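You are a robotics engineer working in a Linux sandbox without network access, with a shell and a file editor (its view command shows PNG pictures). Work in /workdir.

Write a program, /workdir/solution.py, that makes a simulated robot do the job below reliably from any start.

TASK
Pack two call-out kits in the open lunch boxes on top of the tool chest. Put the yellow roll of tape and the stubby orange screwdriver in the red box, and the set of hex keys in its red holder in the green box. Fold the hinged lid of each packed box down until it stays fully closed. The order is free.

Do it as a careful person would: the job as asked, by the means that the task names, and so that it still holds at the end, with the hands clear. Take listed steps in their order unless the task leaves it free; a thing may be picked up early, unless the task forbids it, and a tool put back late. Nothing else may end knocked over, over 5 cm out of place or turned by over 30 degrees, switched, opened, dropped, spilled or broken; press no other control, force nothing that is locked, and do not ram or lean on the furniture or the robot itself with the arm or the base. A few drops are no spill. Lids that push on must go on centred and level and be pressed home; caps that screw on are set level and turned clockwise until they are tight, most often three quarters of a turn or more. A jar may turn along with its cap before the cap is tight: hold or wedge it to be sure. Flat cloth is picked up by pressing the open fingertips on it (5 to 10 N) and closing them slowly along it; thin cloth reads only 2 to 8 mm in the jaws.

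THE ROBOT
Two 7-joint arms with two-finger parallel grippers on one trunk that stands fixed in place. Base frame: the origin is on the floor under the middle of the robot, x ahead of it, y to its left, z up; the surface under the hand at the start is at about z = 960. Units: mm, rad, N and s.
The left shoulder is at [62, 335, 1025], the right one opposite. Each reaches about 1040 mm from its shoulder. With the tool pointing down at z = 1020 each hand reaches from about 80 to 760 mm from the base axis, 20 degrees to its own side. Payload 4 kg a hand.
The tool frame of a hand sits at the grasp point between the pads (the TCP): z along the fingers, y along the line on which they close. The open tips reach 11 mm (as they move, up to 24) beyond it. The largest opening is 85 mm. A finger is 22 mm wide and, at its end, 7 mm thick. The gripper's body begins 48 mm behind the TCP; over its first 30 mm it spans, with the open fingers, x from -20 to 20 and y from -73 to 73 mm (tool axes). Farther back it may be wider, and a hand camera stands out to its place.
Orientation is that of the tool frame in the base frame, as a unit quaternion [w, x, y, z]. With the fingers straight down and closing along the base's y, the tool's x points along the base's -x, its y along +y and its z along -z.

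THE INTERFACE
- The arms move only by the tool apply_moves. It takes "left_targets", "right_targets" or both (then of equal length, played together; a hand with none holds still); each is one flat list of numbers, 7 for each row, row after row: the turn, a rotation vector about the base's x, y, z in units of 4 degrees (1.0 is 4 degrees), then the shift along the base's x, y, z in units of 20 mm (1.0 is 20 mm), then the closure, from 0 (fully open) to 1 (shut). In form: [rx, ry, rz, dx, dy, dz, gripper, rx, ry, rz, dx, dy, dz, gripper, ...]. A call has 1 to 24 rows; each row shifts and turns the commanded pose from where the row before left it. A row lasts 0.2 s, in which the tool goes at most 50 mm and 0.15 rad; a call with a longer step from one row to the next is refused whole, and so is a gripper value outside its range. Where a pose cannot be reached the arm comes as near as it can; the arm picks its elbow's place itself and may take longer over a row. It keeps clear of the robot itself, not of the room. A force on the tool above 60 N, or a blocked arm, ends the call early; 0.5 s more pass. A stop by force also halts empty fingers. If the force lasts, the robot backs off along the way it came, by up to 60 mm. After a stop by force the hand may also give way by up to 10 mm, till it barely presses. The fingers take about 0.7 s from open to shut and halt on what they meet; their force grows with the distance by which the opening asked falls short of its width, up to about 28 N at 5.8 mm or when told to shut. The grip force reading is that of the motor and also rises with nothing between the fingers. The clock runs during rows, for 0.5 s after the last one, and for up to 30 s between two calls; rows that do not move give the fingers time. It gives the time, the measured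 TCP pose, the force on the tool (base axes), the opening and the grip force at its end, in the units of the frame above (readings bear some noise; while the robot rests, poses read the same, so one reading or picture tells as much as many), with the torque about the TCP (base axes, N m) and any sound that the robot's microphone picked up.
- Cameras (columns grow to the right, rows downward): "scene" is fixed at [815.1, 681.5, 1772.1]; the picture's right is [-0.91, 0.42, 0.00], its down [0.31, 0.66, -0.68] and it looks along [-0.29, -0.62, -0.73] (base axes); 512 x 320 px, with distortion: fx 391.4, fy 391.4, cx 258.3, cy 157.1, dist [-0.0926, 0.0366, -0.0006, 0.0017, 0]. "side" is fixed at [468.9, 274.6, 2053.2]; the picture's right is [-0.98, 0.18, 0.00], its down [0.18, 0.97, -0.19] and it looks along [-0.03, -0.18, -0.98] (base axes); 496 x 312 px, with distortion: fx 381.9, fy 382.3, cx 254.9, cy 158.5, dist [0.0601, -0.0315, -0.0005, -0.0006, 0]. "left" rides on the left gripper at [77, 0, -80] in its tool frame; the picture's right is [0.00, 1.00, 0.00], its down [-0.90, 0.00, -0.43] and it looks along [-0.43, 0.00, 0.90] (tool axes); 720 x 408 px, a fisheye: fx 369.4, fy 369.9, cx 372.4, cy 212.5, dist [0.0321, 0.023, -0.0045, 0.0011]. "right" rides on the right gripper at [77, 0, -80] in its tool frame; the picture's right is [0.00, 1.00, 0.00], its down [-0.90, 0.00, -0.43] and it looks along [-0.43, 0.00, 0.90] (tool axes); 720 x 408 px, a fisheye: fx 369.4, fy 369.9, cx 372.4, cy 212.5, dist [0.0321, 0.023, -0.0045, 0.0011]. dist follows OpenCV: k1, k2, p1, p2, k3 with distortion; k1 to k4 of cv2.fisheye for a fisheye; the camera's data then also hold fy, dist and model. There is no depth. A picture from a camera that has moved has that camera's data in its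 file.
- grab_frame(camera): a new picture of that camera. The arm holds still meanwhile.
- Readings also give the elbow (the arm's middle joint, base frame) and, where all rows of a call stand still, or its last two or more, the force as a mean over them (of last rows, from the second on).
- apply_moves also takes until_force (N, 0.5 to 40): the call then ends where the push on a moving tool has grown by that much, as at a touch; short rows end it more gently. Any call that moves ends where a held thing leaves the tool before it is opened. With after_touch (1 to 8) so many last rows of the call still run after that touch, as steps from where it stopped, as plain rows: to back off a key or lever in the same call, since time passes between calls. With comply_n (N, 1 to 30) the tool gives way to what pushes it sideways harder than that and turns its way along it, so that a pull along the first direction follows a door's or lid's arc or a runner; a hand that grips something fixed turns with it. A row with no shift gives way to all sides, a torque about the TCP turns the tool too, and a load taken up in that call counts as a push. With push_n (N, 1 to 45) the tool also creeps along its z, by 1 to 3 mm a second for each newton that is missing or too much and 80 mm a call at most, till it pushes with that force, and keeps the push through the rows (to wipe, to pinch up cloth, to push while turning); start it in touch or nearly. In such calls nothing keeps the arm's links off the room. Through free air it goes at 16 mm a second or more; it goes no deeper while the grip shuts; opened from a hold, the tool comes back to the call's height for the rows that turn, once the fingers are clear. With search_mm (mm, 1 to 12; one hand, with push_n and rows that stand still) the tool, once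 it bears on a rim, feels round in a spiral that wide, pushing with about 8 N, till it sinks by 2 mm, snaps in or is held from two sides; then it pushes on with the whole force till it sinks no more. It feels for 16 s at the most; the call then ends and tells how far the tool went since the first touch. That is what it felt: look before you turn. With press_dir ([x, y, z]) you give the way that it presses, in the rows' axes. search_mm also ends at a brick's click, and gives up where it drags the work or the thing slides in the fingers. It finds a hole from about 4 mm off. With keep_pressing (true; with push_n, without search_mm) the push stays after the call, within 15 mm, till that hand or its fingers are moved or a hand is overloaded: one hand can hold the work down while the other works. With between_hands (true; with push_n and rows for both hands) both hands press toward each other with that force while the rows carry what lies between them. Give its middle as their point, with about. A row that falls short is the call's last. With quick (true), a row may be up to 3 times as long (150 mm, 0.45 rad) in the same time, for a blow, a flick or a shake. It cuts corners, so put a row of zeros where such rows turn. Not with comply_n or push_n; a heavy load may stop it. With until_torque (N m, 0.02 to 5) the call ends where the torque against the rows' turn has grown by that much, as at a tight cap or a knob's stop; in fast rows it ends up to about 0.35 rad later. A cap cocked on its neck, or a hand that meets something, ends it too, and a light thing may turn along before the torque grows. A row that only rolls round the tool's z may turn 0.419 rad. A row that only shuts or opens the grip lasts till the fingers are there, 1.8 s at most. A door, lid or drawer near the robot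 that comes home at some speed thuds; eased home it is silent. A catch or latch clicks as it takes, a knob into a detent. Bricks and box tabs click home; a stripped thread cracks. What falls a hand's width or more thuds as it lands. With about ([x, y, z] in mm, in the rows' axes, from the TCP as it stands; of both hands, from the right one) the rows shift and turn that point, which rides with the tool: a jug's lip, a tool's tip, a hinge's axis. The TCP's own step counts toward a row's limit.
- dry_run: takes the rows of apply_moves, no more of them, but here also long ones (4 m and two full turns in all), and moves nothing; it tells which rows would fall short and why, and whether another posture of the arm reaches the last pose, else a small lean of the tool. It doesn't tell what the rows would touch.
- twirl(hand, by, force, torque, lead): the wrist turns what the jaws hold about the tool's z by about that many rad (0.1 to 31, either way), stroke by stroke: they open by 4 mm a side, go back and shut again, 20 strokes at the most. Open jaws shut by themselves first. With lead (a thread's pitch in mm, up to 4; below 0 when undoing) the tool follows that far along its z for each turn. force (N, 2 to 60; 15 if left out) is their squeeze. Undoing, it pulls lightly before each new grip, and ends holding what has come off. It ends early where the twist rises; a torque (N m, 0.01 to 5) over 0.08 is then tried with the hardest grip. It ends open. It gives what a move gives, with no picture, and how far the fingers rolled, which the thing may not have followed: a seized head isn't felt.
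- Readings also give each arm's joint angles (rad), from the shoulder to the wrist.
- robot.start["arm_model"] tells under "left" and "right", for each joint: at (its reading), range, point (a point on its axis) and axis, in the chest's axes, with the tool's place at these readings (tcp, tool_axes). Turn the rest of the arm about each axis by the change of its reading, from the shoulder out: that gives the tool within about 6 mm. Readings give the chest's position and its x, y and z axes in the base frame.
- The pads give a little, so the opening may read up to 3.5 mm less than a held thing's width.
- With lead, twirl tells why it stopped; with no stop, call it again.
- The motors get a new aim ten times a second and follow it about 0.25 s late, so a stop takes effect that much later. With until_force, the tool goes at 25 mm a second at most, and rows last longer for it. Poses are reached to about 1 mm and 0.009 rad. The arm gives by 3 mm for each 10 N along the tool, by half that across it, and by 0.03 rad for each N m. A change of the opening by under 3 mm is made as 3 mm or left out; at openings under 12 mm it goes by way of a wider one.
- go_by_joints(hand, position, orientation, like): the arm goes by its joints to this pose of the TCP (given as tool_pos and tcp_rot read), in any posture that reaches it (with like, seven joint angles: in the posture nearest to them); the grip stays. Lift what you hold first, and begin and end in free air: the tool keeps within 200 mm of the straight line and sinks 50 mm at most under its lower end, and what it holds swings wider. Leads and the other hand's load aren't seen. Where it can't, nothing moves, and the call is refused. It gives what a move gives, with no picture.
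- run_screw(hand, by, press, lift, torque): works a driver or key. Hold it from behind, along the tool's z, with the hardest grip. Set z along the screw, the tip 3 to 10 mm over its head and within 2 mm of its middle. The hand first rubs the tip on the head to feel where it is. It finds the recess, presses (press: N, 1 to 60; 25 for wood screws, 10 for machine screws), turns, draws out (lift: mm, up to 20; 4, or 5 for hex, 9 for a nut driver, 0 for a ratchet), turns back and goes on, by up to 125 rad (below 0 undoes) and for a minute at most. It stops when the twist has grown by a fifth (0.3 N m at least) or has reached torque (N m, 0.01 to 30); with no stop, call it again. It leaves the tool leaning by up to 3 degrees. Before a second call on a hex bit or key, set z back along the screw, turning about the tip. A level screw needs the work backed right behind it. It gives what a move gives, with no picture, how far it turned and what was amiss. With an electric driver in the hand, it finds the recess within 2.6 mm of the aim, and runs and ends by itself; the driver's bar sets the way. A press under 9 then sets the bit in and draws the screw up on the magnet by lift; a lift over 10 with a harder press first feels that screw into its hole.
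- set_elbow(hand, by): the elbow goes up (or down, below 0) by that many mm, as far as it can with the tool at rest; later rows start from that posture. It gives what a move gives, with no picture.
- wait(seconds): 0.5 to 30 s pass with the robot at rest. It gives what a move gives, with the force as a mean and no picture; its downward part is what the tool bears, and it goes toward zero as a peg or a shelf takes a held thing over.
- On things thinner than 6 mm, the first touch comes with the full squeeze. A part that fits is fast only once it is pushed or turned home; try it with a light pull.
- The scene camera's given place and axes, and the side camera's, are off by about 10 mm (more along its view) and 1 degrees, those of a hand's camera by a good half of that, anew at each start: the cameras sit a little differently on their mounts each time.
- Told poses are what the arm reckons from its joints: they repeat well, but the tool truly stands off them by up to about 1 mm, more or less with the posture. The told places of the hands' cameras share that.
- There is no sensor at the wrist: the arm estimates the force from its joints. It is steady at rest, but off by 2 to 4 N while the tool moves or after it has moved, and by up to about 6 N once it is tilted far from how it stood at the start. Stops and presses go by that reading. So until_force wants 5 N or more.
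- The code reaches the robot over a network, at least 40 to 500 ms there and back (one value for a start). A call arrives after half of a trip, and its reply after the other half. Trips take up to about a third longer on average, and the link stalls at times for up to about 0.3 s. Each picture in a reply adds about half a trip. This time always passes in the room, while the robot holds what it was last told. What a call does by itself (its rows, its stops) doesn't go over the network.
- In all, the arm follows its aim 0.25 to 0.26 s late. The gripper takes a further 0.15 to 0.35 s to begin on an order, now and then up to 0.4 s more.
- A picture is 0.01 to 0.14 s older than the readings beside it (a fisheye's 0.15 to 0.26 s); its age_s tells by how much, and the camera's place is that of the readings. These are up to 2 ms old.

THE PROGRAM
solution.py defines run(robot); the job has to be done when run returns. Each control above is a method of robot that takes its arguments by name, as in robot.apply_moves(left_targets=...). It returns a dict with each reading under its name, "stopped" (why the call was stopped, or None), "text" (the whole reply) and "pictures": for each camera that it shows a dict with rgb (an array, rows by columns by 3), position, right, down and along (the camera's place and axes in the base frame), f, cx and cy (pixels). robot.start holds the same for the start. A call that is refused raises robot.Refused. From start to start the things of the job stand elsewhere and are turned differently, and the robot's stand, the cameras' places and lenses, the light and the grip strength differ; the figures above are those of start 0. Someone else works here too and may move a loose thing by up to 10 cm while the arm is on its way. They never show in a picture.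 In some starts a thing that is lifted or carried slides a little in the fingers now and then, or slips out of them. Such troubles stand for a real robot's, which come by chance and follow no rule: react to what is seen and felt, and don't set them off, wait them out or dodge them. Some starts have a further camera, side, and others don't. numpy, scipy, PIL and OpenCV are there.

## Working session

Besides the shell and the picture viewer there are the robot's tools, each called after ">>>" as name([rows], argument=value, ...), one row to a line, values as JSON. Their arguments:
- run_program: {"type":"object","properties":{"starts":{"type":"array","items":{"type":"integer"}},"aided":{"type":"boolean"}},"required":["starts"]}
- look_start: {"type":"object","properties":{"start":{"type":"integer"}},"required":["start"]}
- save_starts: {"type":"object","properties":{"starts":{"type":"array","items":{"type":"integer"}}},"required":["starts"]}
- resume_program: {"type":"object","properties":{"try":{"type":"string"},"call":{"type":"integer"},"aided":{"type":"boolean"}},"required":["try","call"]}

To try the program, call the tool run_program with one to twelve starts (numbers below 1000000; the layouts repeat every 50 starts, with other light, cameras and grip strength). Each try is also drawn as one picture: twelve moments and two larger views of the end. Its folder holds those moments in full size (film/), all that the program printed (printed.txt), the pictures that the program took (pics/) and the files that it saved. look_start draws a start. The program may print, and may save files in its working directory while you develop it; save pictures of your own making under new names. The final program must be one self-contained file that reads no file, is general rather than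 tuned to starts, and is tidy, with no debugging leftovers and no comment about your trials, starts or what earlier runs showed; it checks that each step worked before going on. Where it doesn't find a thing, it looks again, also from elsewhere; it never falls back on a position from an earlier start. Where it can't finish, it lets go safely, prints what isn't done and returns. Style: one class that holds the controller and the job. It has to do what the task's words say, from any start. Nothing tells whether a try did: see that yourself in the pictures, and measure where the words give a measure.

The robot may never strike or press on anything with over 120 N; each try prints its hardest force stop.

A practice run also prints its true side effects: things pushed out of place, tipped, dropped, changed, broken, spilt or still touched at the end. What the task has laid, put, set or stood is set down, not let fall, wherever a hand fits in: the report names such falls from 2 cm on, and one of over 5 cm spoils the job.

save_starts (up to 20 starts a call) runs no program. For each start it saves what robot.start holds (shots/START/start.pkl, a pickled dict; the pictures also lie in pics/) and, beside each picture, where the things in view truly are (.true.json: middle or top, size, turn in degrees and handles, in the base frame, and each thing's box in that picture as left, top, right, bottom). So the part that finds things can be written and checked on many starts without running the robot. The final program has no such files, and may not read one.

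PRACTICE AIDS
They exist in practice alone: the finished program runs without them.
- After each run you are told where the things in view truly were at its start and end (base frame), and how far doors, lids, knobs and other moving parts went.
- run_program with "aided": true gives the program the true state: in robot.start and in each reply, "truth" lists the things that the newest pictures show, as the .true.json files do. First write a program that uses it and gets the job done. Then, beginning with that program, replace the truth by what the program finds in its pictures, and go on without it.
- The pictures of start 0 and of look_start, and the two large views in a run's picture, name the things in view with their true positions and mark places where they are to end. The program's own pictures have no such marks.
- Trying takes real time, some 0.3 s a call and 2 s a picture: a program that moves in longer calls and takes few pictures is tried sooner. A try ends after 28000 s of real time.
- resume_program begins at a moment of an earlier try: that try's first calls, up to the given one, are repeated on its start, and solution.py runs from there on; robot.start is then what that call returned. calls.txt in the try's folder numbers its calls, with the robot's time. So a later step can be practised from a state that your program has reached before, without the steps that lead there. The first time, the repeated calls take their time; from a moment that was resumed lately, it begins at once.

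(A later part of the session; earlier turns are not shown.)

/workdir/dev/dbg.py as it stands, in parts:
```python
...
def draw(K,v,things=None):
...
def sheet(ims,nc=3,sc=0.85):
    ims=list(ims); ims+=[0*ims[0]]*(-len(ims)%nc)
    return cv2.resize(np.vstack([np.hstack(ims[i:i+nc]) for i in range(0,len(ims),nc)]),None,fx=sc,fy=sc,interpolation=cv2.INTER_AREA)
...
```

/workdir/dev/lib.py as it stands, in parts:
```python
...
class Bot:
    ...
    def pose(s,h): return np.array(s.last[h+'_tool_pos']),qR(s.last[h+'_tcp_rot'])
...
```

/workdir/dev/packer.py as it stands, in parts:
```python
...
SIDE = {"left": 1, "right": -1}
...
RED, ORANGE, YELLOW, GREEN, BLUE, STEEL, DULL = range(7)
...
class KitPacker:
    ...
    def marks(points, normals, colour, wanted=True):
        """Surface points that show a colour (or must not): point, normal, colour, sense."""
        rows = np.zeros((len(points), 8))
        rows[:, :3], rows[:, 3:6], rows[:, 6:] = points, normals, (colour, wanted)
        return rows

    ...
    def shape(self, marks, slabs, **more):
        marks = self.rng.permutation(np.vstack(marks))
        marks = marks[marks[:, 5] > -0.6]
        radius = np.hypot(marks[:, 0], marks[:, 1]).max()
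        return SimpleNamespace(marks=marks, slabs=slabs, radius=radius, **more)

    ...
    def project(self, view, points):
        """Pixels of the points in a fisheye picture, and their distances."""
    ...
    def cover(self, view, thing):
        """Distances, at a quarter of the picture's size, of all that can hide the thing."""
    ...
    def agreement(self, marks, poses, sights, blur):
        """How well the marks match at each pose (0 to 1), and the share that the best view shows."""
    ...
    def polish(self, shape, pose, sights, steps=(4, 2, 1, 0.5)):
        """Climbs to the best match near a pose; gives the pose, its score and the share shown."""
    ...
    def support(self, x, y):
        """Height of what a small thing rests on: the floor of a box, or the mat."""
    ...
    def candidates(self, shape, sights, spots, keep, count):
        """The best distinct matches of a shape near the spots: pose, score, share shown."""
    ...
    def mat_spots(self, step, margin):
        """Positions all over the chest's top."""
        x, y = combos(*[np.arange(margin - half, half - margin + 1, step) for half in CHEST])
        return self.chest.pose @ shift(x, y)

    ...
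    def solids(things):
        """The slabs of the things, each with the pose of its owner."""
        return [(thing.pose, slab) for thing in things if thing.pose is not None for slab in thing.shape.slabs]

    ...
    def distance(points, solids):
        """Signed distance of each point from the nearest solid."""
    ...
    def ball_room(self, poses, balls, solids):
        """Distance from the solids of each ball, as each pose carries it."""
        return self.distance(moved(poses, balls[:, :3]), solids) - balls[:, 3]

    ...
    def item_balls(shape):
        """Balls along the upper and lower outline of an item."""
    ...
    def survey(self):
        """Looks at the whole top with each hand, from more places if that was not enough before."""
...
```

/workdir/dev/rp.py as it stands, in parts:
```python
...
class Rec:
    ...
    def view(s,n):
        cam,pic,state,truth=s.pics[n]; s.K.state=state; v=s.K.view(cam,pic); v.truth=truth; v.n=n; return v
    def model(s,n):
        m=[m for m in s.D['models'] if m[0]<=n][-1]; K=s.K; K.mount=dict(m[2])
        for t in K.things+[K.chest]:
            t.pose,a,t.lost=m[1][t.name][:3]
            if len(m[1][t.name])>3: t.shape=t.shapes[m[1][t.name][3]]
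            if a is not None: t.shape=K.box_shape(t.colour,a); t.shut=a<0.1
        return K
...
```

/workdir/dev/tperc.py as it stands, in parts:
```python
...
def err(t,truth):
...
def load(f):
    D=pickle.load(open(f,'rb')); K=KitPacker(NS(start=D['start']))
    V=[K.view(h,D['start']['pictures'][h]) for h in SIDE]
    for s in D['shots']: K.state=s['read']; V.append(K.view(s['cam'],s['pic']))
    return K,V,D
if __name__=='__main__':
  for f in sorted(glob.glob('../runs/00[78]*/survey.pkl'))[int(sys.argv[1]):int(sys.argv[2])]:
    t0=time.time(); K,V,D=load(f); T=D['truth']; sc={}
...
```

>>> run_program(starts=[57,51], aided=true)

```text
start 57: the program ran to its end; ended at 434 s after 186 calls; force stops 0; side effects: none; picture: runs/012_start57/film.png
truly, at the start (base frame, mm): insulating tape middle [480.0, 84.0, 969.0], turned -47.0 degrees; lunch box middle [564.0, 235.0, 981.0], turned 176.0 degrees; stubby screwdriver middle [572.0, -20.0, 976.0], turned -9.0 degrees; lunch box lid middle [555.0, 123.0, 1070.0], turned to 105.0 degrees (shut 0.0, open 105.0); hex key set middle [698.0, -85.0, 974.0], turned 4.0 degrees; lunch box middle [612.0, -253.0, 981.0], turned 12.0 degrees; second lunch box lid middle [589.0, -144.0, 1070.0], turned to 105.0 degrees (shut 0.0, open 105.0); top tool chest drawer middle [561.0, 0.0, 872.0], slid to 0.0 (shut 0.0, open 375.0)
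truly, at the end (base frame, mm): insulating tape middle [518.0, 229.0, 973.0], turned 132.0 degrees; lunch box middle [564.0, 235.0, 981.0], turned 176.0 degrees; stubby screwdriver middle [609.0, 241.0, 980.0], turned 42.0 degrees; lunch box lid middle [564.0, 238.0, 1027.0], turned to -0.0 degrees (shut 0.0, open 105.0); hex key set middle [614.0, -255.0, 978.0], turned 11.0 degrees; lunch box middle [612.0, -253.0, 981.0], turned 11.0 degrees; second lunch box lid middle [612.0, -256.0, 1027.0], turned to -0.0 degrees (shut 0.0, open 105.0)
truly, parts that move: lunch box lid turns from 0 (shut) to 105 (open) degrees: 105 at the start, -0 to 105 on the way, -0 at the end; second lunch box lid turns from 0 (shut) to 105 (open) degrees: 105 at the start, -0 to 105 on the way, -0 at the end; top tool chest drawer slides from 0 (shut) to 375 (open) mm: 0 at the start, 0 to 0 on the way, 0 at the end; second tool chest drawer slides from 0 (shut) to 375 (open) mm: 0 at the start, 0 to 0 on the way, 0 at the end; third tool chest drawer slides from 0 (shut) to 375 (open) mm: 0 at the start, 0 to 0 on the way, 0 at the end; top left relay cabinet drawer slides from 0 (shut) to 125 (open) mm: 0 at the start, 0 to 0 on the way, 0 at the end; second left relay cabinet drawer slides from 0 (shut) to 125 (open) mm: 0 at the start, 0 to 0 on the way, 0 at the end; label printer lid turns from 0 (shut) to 92 (open) degrees: -0 at the start, -0 to -0 on the way, -0 at the end
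Setback: things are not where they were round the tape.
Both kits are packed and shut.
shut [True, True] t 434.1

start 51: the program ran to its end; ended at 330 s after 165 calls; force stops 0; side effects: none; picture: runs/012_start51/film.png
truly, at the start (base frame, mm): insulating tape middle [432.0, 142.0, 969.0], turned 9.0 degrees; lunch box middle [666.0, 235.0, 981.0], turned 172.0 degrees; stubby screwdriver middle [430.0, 1.0, 976.0], turned -114.0 degrees; lunch box lid middle [650.0, 124.0, 1070.0], turned to 105.0 degrees (shut 0.0, open 105.0); hex key set middle [418.0, -265.0, 974.0], turned 105.0 degrees; lunch box middle [587.0, -210.0, 981.0], turned 80.0 degrees; second lunch box lid middle [477.0, -190.0, 1070.0], turned to 105.0 degrees (shut 0.0, open 105.0); top tool chest drawer middle [461.0, 0.0, 872.0], slid to 0.0 (shut 0.0, open 375.0)
truly, at the end (base frame, mm): insulating tape middle [709.0, 219.0, 973.0], turned -74.0 degrees; lunch box middle [667.0, 235.0, 981.0], turned 172.0 degrees; stubby screwdriver middle [621.0, 233.0, 980.0], turned -143.0 degrees; lunch box lid middle [667.0, 237.0, 1027.0], turned to -0.0 degrees (shut 0.0, open 105.0); hex key set middle [588.0, -210.0, 978.0], turned 79.0 degrees; lunch box middle [587.0, -210.0, 981.0], turned 80.0 degrees; second lunch box lid middle [590.0, -211.0, 1027.0], turned to -0.0 degrees (shut 0.0, open 105.0)
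truly, parts that move: lunch box lid turns from 0 (shut) to 105 (open) degrees: 105 at the start, -0 to 105 on the way, -0 at the end; second lunch box lid turns from 0 (shut) to 105 (open) degrees: 105 at the start, -0 to 105 on the way, -0 at the end; top tool chest drawer slides from 0 (shut) to 375 (open) mm: 0 at the start, 0 to 0 on the way, 0 at the end; shredder lid turns from 0 (shut) to 92 (open) degrees: -0 at the start, -0 to -0 on the way, -0 at the end; top left relay cabinet drawer slides from 0 (shut) to 125 (open) mm: 0 at the start, 0 to 0 on the way, 0 at the end; second left relay cabinet drawer slides from 0 (shut) to 125 (open) mm: 0 at the start, 0 to 0 on the way, 0 at the end; top second relay cabinet drawer slides from 0 (shut) to 125 (open) mm: 0 at the start, 0 to 0 on the way, 0 at the end
Setback: the hex key set slipped out of the fingers.
Setback: things are not where they were round the hex key set.
Both kits are packed and shut.
shut [True, True] t 330.1
```

```bash
cd /workdir; cat > dev/lg.sh <<'E'
#!/bin/bash
# brief log
for r in "$@"; do echo "== $r"; grep -v -E " mv |route|track| err |force on the tool changed" /workdir/runs/$r*/log.txt | cut -c1-190; done
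E
chmod +x dev/lg.sh; dev/lg.sh 012_start57 012_start51
```

```text
== 012_start57
 21    50s    search red box 0.92 104.77
 21    50s    search green box 0.88 105.04
 21    50s    search tape 0.98 1.00 [480.   82.6 960. ]
 21    50s    search screwdriver 0.94 1.00 [572.5 -21.  960. ]
 21    50s    search hex key set 0.63 1.00 [694.1 -85.7 960. ]
 21    50s    search socket 0.93 1.00 [779.2 -41.9 960. ]
 21    50s  picking screwdriver left -1 0.21 0.60 0.00 0.00 -21.00 68 [ 0.  0. 70.]
 33    86s  gripped screwdriver 35.60
 34    88s  putting screwdriver -1 0.60 [ 0.  0. 70.]
 39    97s    held [0.7 0.8 0.5] {'size': [95.0, 36.0, 33.0], 'yaw': 42.0, 'tilt': 0}
 42   107s  touched 0.10
 47   113s  picking tape left 0 3.81 0.93 -20.00 0.00 0.00 80 [-16.8 -17.   65.8]
 54   133s    search tape 0.92 1.00 [527.5  -4.2 960. ]
 54   133s SETBACK RuntimeError('things are not where they were round the tape')
 58   137s  picking tape left 0 0.39 0.94 -10.00 0.00 0.00 85.00 [ 0.  0. 70.]
 69   158s  gripped tape 62.00
 70   160s  putting tape 0 0.94 [ 0.  0. 70.]
 76   175s    held [ 2.   1.2 -0.6] {'size': [62.0, 62.0, 19.0], 'yaw': 132.0, 'tilt': 0}
 79   185s  touched 1.64
 84   191s  folding red box left 0.87 (4.43 -46.58 11.40 25.81 42.56 0.31 0.55 0.01 44.34)
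 92   210s    !! apply_moves stopped: None ['heard: click']
 97   222s  pressing red box left 0.93
105   244s  pressed 0.22 True 0.56
105   244s  pushing hex key set left 14.94 [20.   1.2  0. ] [  30.  -20. -120.]
117   272s  picking hex key set right 0 8.21 0.16 20.00 -9.00 32.00 68 [ 0.  0. 70.]
130   302s  gripped hex key set 37.20
131   305s  putting hex key set 0 0.16 [ 0.  0. 70.]
136   316s    held [ 1.6 -0.4 -1.1] {'size': [105.0, 36.0, 28.0], 'yaw': 12.0, 'tilt': 3}
139   326s  touched 1.35
144   332s  folding green box right 0.90 (-9.02 -43.41 10.17 -25.58 -53.68 0.30 0.59 0.01 45.96)
152   351s    !! apply_moves stopped: None ['heard: click']
157   362s    search green box 0.65 0.00
176   403s    search green box 0.68 2.75
176   403s  pressing green box right 1.82
185   431s  pressed 0.43 True 2.68
186   434s END shut [True, True] pics 56 real 641.83
== 012_start51
 21    47s    search red box 0.94 104.93
 21    47s    search green box 0.93 104.92
 21    47s    search tape 0.98 1.00 [431.8 141.4 960. ]
 21    47s    search screwdriver 0.91 1.00 [429.3  -0.2 960. ]
 21    47s    search hex key set 0.82 1.00 [ 418.5 -265.4  960. ]
 21    47s    search socket 0.89 1.00 [715.    0.8 960. ]
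 21    47s  picking screwdriver left 1 0.20 0.59 0.00 0.00 -21.00 68 [ 0.  0. 70.]
 34    81s  gripped screwdriver 35.50
 35    83s  putting screwdriver 1 0.59 [ 0.  0. 70.]
 40    92s    held [0.9 1.  0.5] {'size': [95.0, 36.0, 33.0], 'yaw': -143.0, 'tilt': 4}
 43   101s  touched 0.80
 48   107s  picking tape left 0 0.51 0.67 20.00 0.00 0.00 85.00 [ 0.  0. 70.]
 59   128s  gripped tape 61.20
 60   130s  putting tape 0 0.67 [ 0.  0. 70.]
 65   139s    held [0.  0.3 0.8] {'size': [62.0, 62.0, 19.0], 'yaw': -74.0, 'tilt': 0}
 68   148s  touched 0.30
 73   153s  folding red box left 0.97 (5.18 -48.16 17.92 23.65 46.03 0.35 0.61 0.01 43.72)
 80   167s    !! apply_moves stopped: None ['heard: click']
 85   179s  pressing red box left 1.00
 93   198s  pressed 1.58 True 0.00
 93   198s  picking hex key set left 0 3.33 0.69 44.00 0.00 16.00 68 [-12.4  47.   50.4]
104   218s  gripped hex key set 36.00
105   220s  putting hex key set 0 0.69 [ 0.  0. 70.]
106   220s    !! apply_moves stopped: stopped in row 19 (left hand): the held thing left the tool; the commanded pose is now the []
107   226s SETBACK RuntimeError('the hex key set slipped out of the fingers')
110   227s    search hex key set 0.94 0.84 [492.   23.3 960. ]
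110   227s  picking hex key set right 0 0.13 0.31 0.00 0.00 0.00 68 [ 0.  0. 70.]
116   241s SETBACK RuntimeError('things are not where they were round the hex key set')
120   244s  picking hex key set right 0 0.14 0.31 0.00 0.00 0.00 68 [ 0.  0. 70.]
131   261s  gripped hex key set 36.00
132   263s  putting hex key set 0 0.31 [ 0.  0. 70.]
136   269s    held [ 0.   0.1 -0. ] {'size': [105.0, 36.0, 28.0], 'yaw': 80.0, 'tilt': 0}
139   278s  touched 0.40
144   284s  folding green box right 0.86 (16.77 -43.92 9.98 -21.58 5.82 0.30 0.55 0.01 44.54)
151   299s    !! apply_moves stopped: None ['heard: click']
156   310s  pressing green box right 0.83
164   327s  pressed 1.43 True 0.04
165   330s END shut [True, True] pics 52 real 509.16
```

View /workdir/runs/012_start57/film.png

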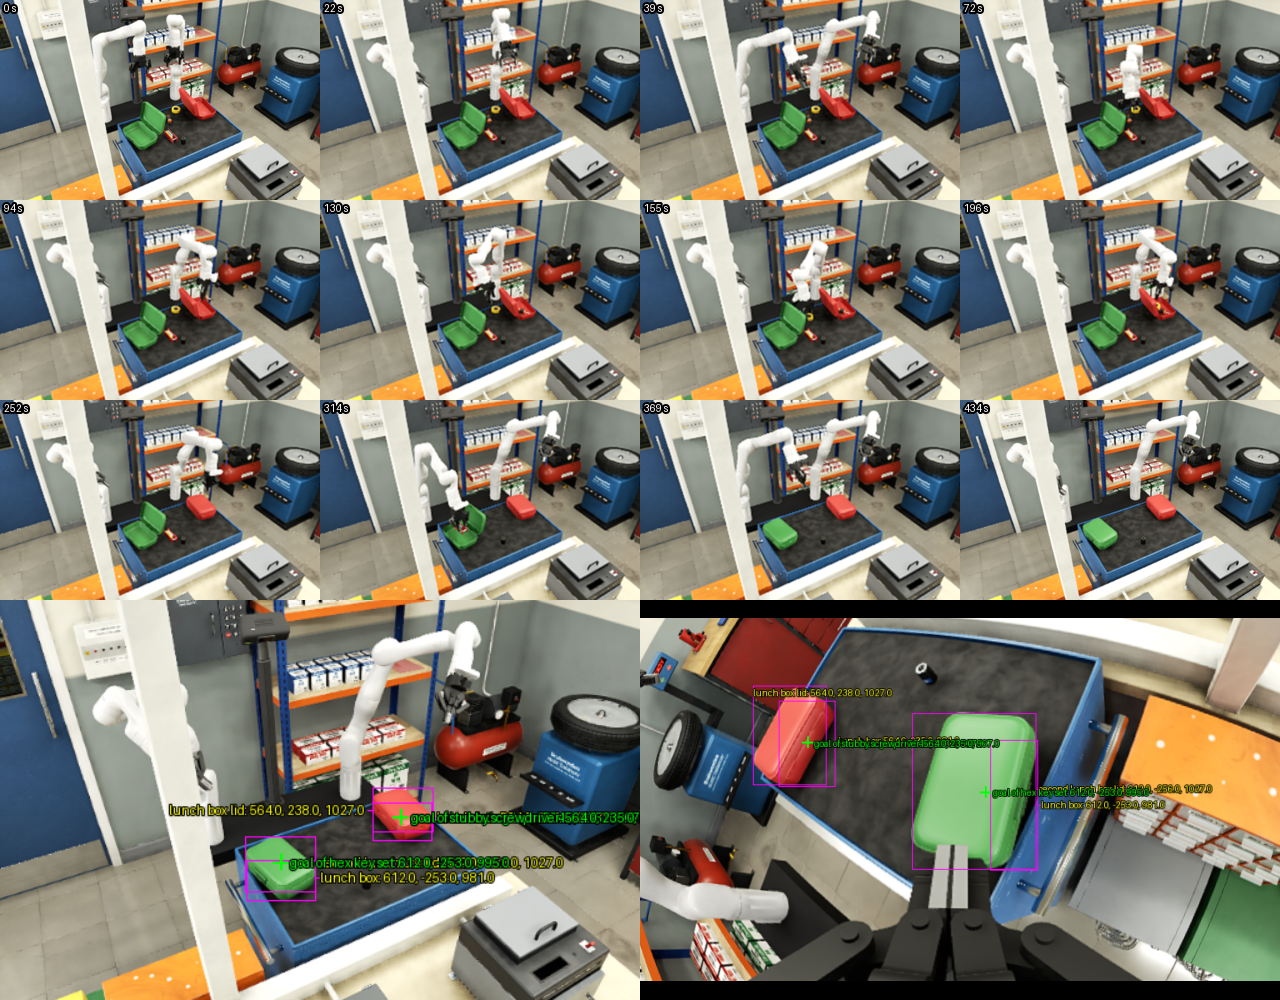

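```bash
cd /workdir/dev; export OMP_NUM_THREADS=1; grep -E "track green" ../runs/012_start57/log.txt | tail -6; cat > /tmp/s.py <<'E'
import sys; sys.path.insert(0,'/workdir/dev')
from rp import *
R=Rec('012_start57'); print(list(R.pics)); ims=[]
for n in (157,173,176):
    K=R.model(185); v=R.view(n); ims.append(draw(K,v)); m=v.tint[GREEN]; im=np.zeros_like(ims[0]); im[...,1]=np.clip(m[0]*3,0,255); im[...,2]=m[1]*120; ims.append(im)
cv2.imwrite('/tmp/a.png',sheet(ims,2,1))
ims=[]
for n in (5,8,11,15,18,21):
    K=R.model(21); v=R.view(n); t=K.items[2]; px,d=K.project(v,t.pose[None,:3,3]); c=px[0].astype(int)
    for im in (v.picture['rgb'][:,:,::-1],draw(K,v)):
        ims.append(cv2.resize(cv2.getRectSubPix(np.ascontiguousarray(im),(120,120),tuple(map(float,c))),None,fx=2.5,fy=2.5,interpolation=cv2.INTER_CUBIC))
    print(n,K.agreement(t.shape.marks[:150],t.pose[None],[(v,K.cover(v,t))],'fine'))
cv2.imwrite('/tmp/b.png',sheet(ims,4,1))
E
python3 /tmp/s.py
```

```text
128   296s    track green box 89 65 15 [ 612.8 -251.4  960. ] 105.32
136   316s    track green box 114 94 5 [ 611.7 -253.7  960. ] 105.24
144   332s    track green box 115 93 15 [ 611.  -253.5  960. ] 105.16
150   345s    track green box 116 96 6 [ 612.  -252.9  960. ] 105.20
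157   362s    track green box 102 66 26 [ 613.  -255.8  960. ] -0.12
182   419s    track green box 103 79 24 [ 611.8 -253.1  960. ] 2.68
[5, 8, 11, 15, 18, 21, 26, 27, 30, 31, 38, 39, 46, 47, 53, 54, 57, 58, 62, 63, 66, 67, 75, 76, 83, 84, 89, 90, 96, 97, 101, 102, 109, 110, 116, 117, 123, 124, 127, 128, 135, 136, 143, 144, 149, 150, 156, 157, 160, 163, 166, 170, 173, 176, 181, 182]
5 (array([0.5]), array([1.]))
8 (array([0.5]), array([1.]))
11 (array([0.4]), array([0.1]))
15 (array([0.6]), array([1.]))
18 (array([0.8]), array([0.6]))
21 (array([0.5]), array([0.2]))
```

View /tmp/a.png

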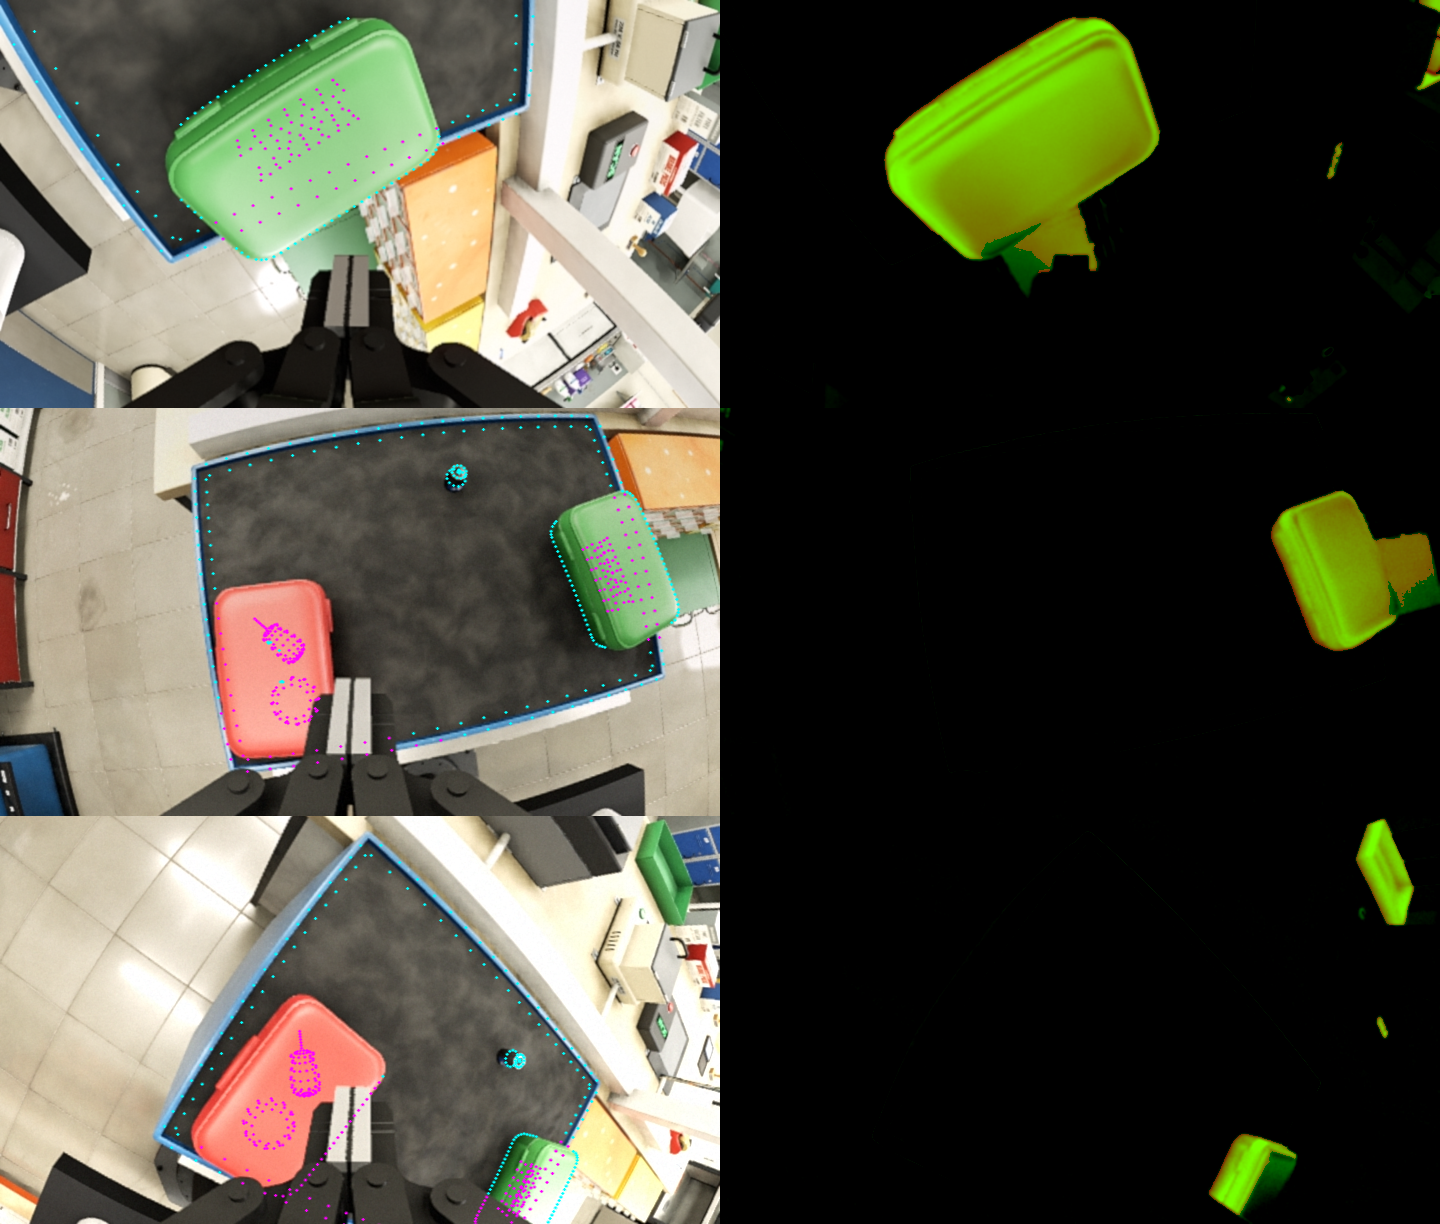

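View /tmp/b.png

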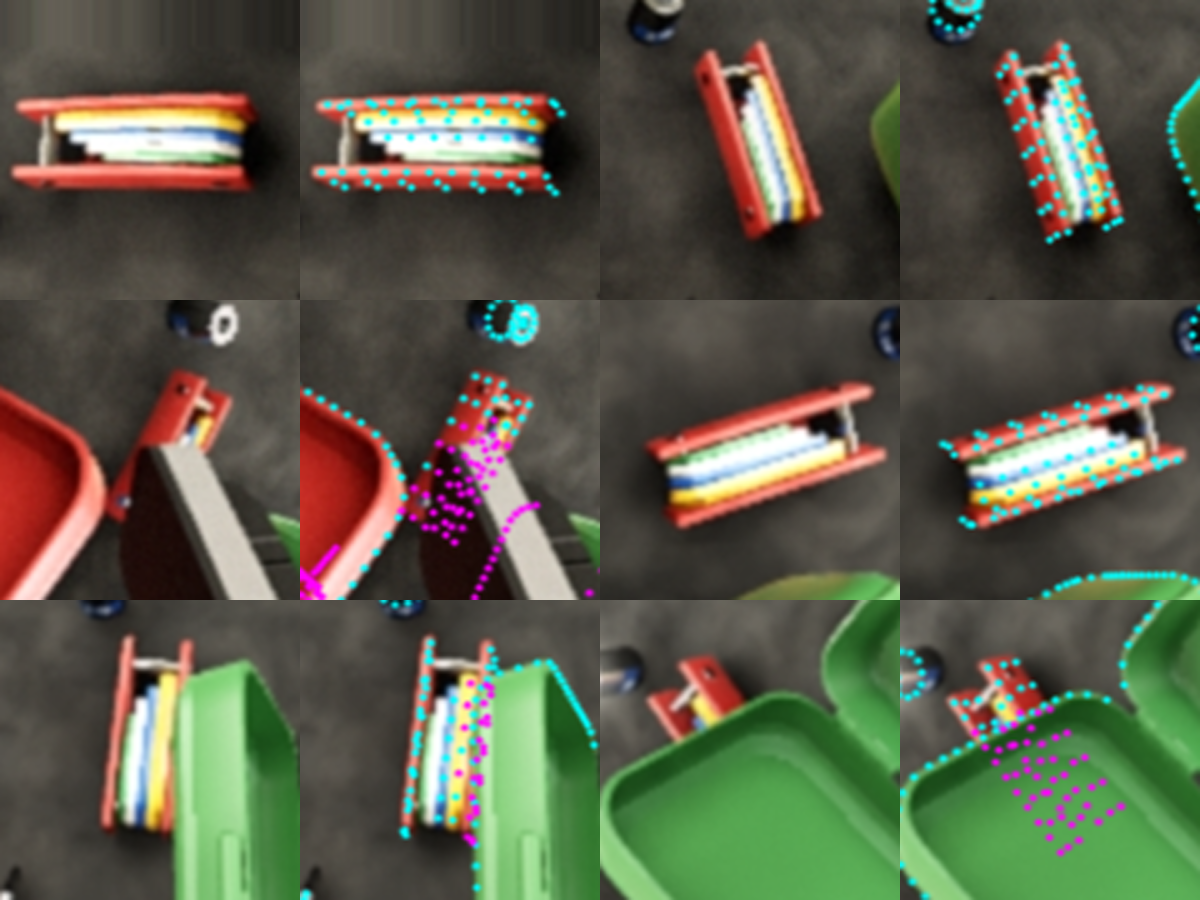

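```bash
cd /workdir/dev; export OMP_NUM_THREADS=1; cat > tmargin.py <<'E'
from rp import *
import tperc
def surveys():
    for f in sorted(glob.glob('../runs/00[78]*/survey.pkl')): yield f
    for f in sorted(glob.glob('../runs/0*/rec.pkl')):
        if not f.startswith(('../runs/009','../runs/010')): yield f
def get(f):
    import os
    if 'survey' in f:
        K,V,D=tperc.load(f); T=D['truth']; c=f.replace('survey.pkl','model.pkl')
        if not os.path.exists(c):
            K.first_views=V; K.travel=lambda *a:0; K.snap=lambda *a:[]; K.survey()
            pickle.dump((K.mount,[t.pose for t in K.things+[K.chest]]),open(c,'wb'))
        K.mount,P=pickle.load(open(c,'rb'))
        for t,p in zip(K.things+[K.chest],P): t.pose,t.lost=p,False
    else:
        R=Rec(f.split('/')[2]); K=R.K; K.note=lambda *a:0; V=[K.view(h,R.D['start']['pictures'][h]) for h in SIDE]; n=R.D['models'][0][0]
        V+=[R.view(i) for i in R.pics if i<=n]; R.model(n); T=[t for v in V[2:] for t in v.truth or []]
    return K,V,T
def groups(K,t,pose,sights):
    m=t.shape.marks[:150]; kind=2*m[:,6]+m[:,7]
    return np.array([K.agreement(m[kind==k],pose[None],sights,'fine')[0][0] for k in np.unique(kind)])
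if __name__=='__main__':
  np.set_printoptions(precision=2)
  for f in list(surveys())[int(sys.argv[1])::2]:
    K,V,T=get(f); out=[]
    for t in [K.things[int(i)] for i in sys.argv[2:]]:
        sights=[(v,K.cover(v,t)) for v in V]; solids=K.solids(o for o in K.things if o is not t)
        pose,sc,sh=K.polish(t.shape,t.pose,sights); e=tperc.err(NS(name=t.name,pose=pose,shape=t.shape),T)
        spots=K.mat_spots(8,12); spots[:,2,3]=K.support(spots[:,0,3],spots[:,1,3]); spots=spots[(K.distance(spots[:,:3,3]+(0,0,15),solids)>8)&(np.linalg.norm(spots[:,:2,3]-pose[:2,3],axis=1)>90)]
        M=[m for m in K.candidates(t.shape,sights,spots,150,8) if m[2]>0.5 and np.linalg.norm(m[0][:2,3]-pose[:2,3])>70 and K.ball_room(m[0],K.item_balls(t.shape),solids).min()>-9]
        out.append(f'{t.name[:4]} {sc:.2f} {groups(K,t,pose,sights)} e{np.round(e,1) if not isinstance(e,str) else e} false {M[0][1] if M else 0:.2f}')
    print(f[8:19],*out,flush=True)
E
cat > tm.sh <<'E'
#!/bin/bash
export OMP_NUM_THREADS=1; cd /workdir/dev; python3 tmargin.py 0 "$@" > /tmp/o1 2>&1 & python3 tmargin.py 1 "$@" > /tmp/o2 2>&1; wait; sort /tmp/o1 /tmp/o2
E
chmod +x tm.sh; ./tm.sh 4 3 2
```

```text
007_start0/ hex  0.71 [0.88 0.76 0.54] e[-0.1  1.1 -0.6] false 0.20 scre 0.88 [0.87 0.94 0.75 0.96] e[-0.5  0.5 -0.5] false 0.51 tape 0.98 [1.   0.96] e[1.  0.5 0. ] false 0.38
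007_start7/ hex  0.79 [0.89 0.77 0.71] e[-2.3  1.2  0.1] false 0.16 scre 0.91 [0.88 0.98 0.86 0.92] e[-0.3  0.2 -2. ] false 0.38 tape 0.98 [0.97 0.98] e[-0.5  0.4  0. ] false 0.00
007_start8/ hex  0.68 [0.82 0.66 0.58] e[-0.2 -1.2  0.8] false 0.19 scre 0.86 [0.78 0.92 0.8  0.97] e[-1.7  0.4 -0.2] false 0.40 tape 0.95 [0.99 0.9 ] e[-1.4 -0.3 -0. ] false 0.00
008_start52 hex  0.86 [0.88 0.91 0.81] e[0.3 1.5 0.3] false 0.27 scre 0.94 [0.91 1.01 0.91 0.93] e[ 0.6  0.9 -1.6] false 0.44 tape 0.93 [0.99 0.88] e[ 1.  0. -0.] false 0.42
008_start53 hex  0.81 [0.88 0.83 0.74] e[-0.8  1.  -0.3] false 0.33 scre 0.92 [0.86 1.   0.88 0.96] e[-2.   0.3  0.2] false 0.47 tape 0.90 [0.99 0.81] e[ 0.6  0.6 -0. ] false 0.29
008_start55 hex  0.86 [0.92 0.91 0.77] e[-0.5 -0.5  0.8] false 0.18 scre 0.92 [0.95 0.98 0.86 0.91] e[ 0.6 -0.   0.1] false 0.48 tape 0.90 [1.01 0.81] e[-0.8 -1.7  0. ] false 0.35
008_start59 hex  0.89 [0.94 0.91 0.84] e[ 1.1  0.6 -0. ] false 0.00 scre 0.90 [0.81 0.97 0.89 0.96] e[-1.3 -0.1  1.2] false 0.49 tape 0.97 [1.   0.95] e[ 1.7 -0.3 -0. ] false 0.27
008_start72 hex  0.78 [0.84 0.8  0.71] e[-1.1  0.7 -0.1] false 0.00 scre 0.88 [0.84 1.   0.76 0.95] e[0.2 1.6 0.2] false 0.65 tape 0.95 [1.01 0.88] e[-0.1  0.6 -0. ] false 0.20
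008_start73 hex  0.86 [0.88 0.94 0.78] e[ 0.6 -1.3  0.8] false 0.15 scre 0.93 [0.87 0.98 0.91 0.95] e[ 3.3 -0.9 -1.3] false 0.52 tape 0.97 [1.   0.94] e[ 1.6 -1.4  0. ] false 0.28
008_start76 hex  0.83 [0.92 0.86 0.72] e[ 0.7 -0.2  0.7] false 0.00 scre 0.89 [0.76 0.98 0.88 0.95] e[-0.7  1.9  0.7] false 0.48 tape 0.75 [1.01 0.55] e[-1.5 -0.4  0. ] false 0.41
008_start81 hex  0.89 [0.91 0.92 0.84] e[-1.6 -0.3 -0. ] false 0.00 scre 0.87 [0.8  1.   0.76 0.92] e[ 1.6 -1.2  1.8] false 0.54 tape 0.82 [1.01 0.67] e[-0.8 -0.5  0. ] false 0.00
011_start21 hex  0.84 [0.92 0.9  0.73] e[ 0.7  1.6 -0.8] false 0.28 scre 0.93 [0.87 0.99 0.89 0.97] e[ 2.  -0.  -1.5] false 0.59 tape 0.89 [1.01 0.79] e[ 0.3 -0.1 -0. ] false 0.00
011_start7/ hex  0.78 [0.87 0.74 0.74] e[-2.5 -0.2 -1.1] false 0.17 scre 0.95 [0.92 1.   0.92 0.95] e[0.4 0.4 0.9] false 0.38 tape 0.99 [1.   0.99] e[0.2 0.8 0. ] false 0.00
012_start51 hex  0.82 [0.87 0.76 0.83] e[ 0.5 -0.4 -0.2] false 0.16 scre 0.91 [0.93 1.01 0.76 0.97] e[-0.7 -1.2  0.2] false 0.44 tape 0.98 [1.01 0.95] e[-0.2 -0.6 -0. ] false 0.00
012_start57 hex  0.63 [0.9  0.67 0.41] e[-3.9 -0.7 -0.5] false 0.16 scre 0.94 [0.93 1.01 0.92 0.91] e[ 0.5 -1.  -1.5] false 0.45 tape 0.98 [1.01 0.96] e[ 0.  -1.4  0. ] false 0.34
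```

```bash
cd /workdir/dev; export OMP_NUM_THREADS=1; cat > /tmp/s.py <<'E'
import sys; sys.path.insert(0,'/workdir/dev')
from tmargin import *
np.set_printoptions(precision=2); ims=[]
for f in [f for f in surveys() if any(k in f for k in('start72','start21','start81','start0'))]:
    K,V,T=get(f); t=K.items[1]; pose=t.pose
    sights=[(v,K.cover(v,t)) for v in V]; solids=K.solids(o for o in K.things if o is not t)
    spots=K.mat_spots(8,12); spots[:,2,3]=K.support(spots[:,0,3],spots[:,1,3]); spots=spots[(K.distance(spots[:,:3,3]+(0,0,15),solids)>8)&(np.linalg.norm(spots[:,:2,3]-pose[:2,3],axis=1)>90)]
    M=[m for m in K.candidates(t.shape,sights,spots,150,8) if m[2]>0.5 and np.linalg.norm(m[0][:2,3]-pose[:2,3])>70 and K.ball_room(m[0],K.item_balls(t.shape),solids).min()>-9]
    t.pose=M[0][0]; print(f,M[0][1:],(np.linalg.inv(K.chest.pose)@t.pose)[:3,3],groups(K,t,t.pose,sights))
    sh=[K.agreement(t.shape.marks,t.pose[None],[s],'fine')[1][0] for s in sights]
    for i in np.argsort(sh)[::-1][:4]:
        v=V[i]; c=K.project(v,t.pose[None,:3,3])[0][0]
        ims.append(cv2.resize(cv2.getRectSubPix(draw(K,v,[t]),(120,120),tuple(map(float,c))),None,fx=2.2,fy=2.2,interpolation=cv2.INTER_CUBIC))
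cv2.imwrite('/tmp/b.png',sheet(ims,4,1))
E
python3 /tmp/s.py
```

```text
../runs/007_start0/survey.pkl (np.float64(0.5085579811534535), np.float64(0.999999981630251)) [ 226.59 -288.3     0.  ] [0.34 0.91 0.63 0.34]
../runs/008_start72/survey.pkl (np.float64(0.6480297117486009), np.float64(0.962045291457251)) [ 81.08 346.96   0.  ] [0.41 0.77 0.6  0.92]
../runs/008_start81/survey.pkl (np.float64(0.5441070305294042), np.float64(0.9999999799406971)) [-55.93 177.46   0.  ] [0.15 0.79 0.86 0.86]
../runs/011_start21/rec.pkl (np.float64(0.5924652374002484), np.float64(0.9999999819661125)) [-213.54   37.07    0.  ] [0.4  0.84 0.39 0.94]
```

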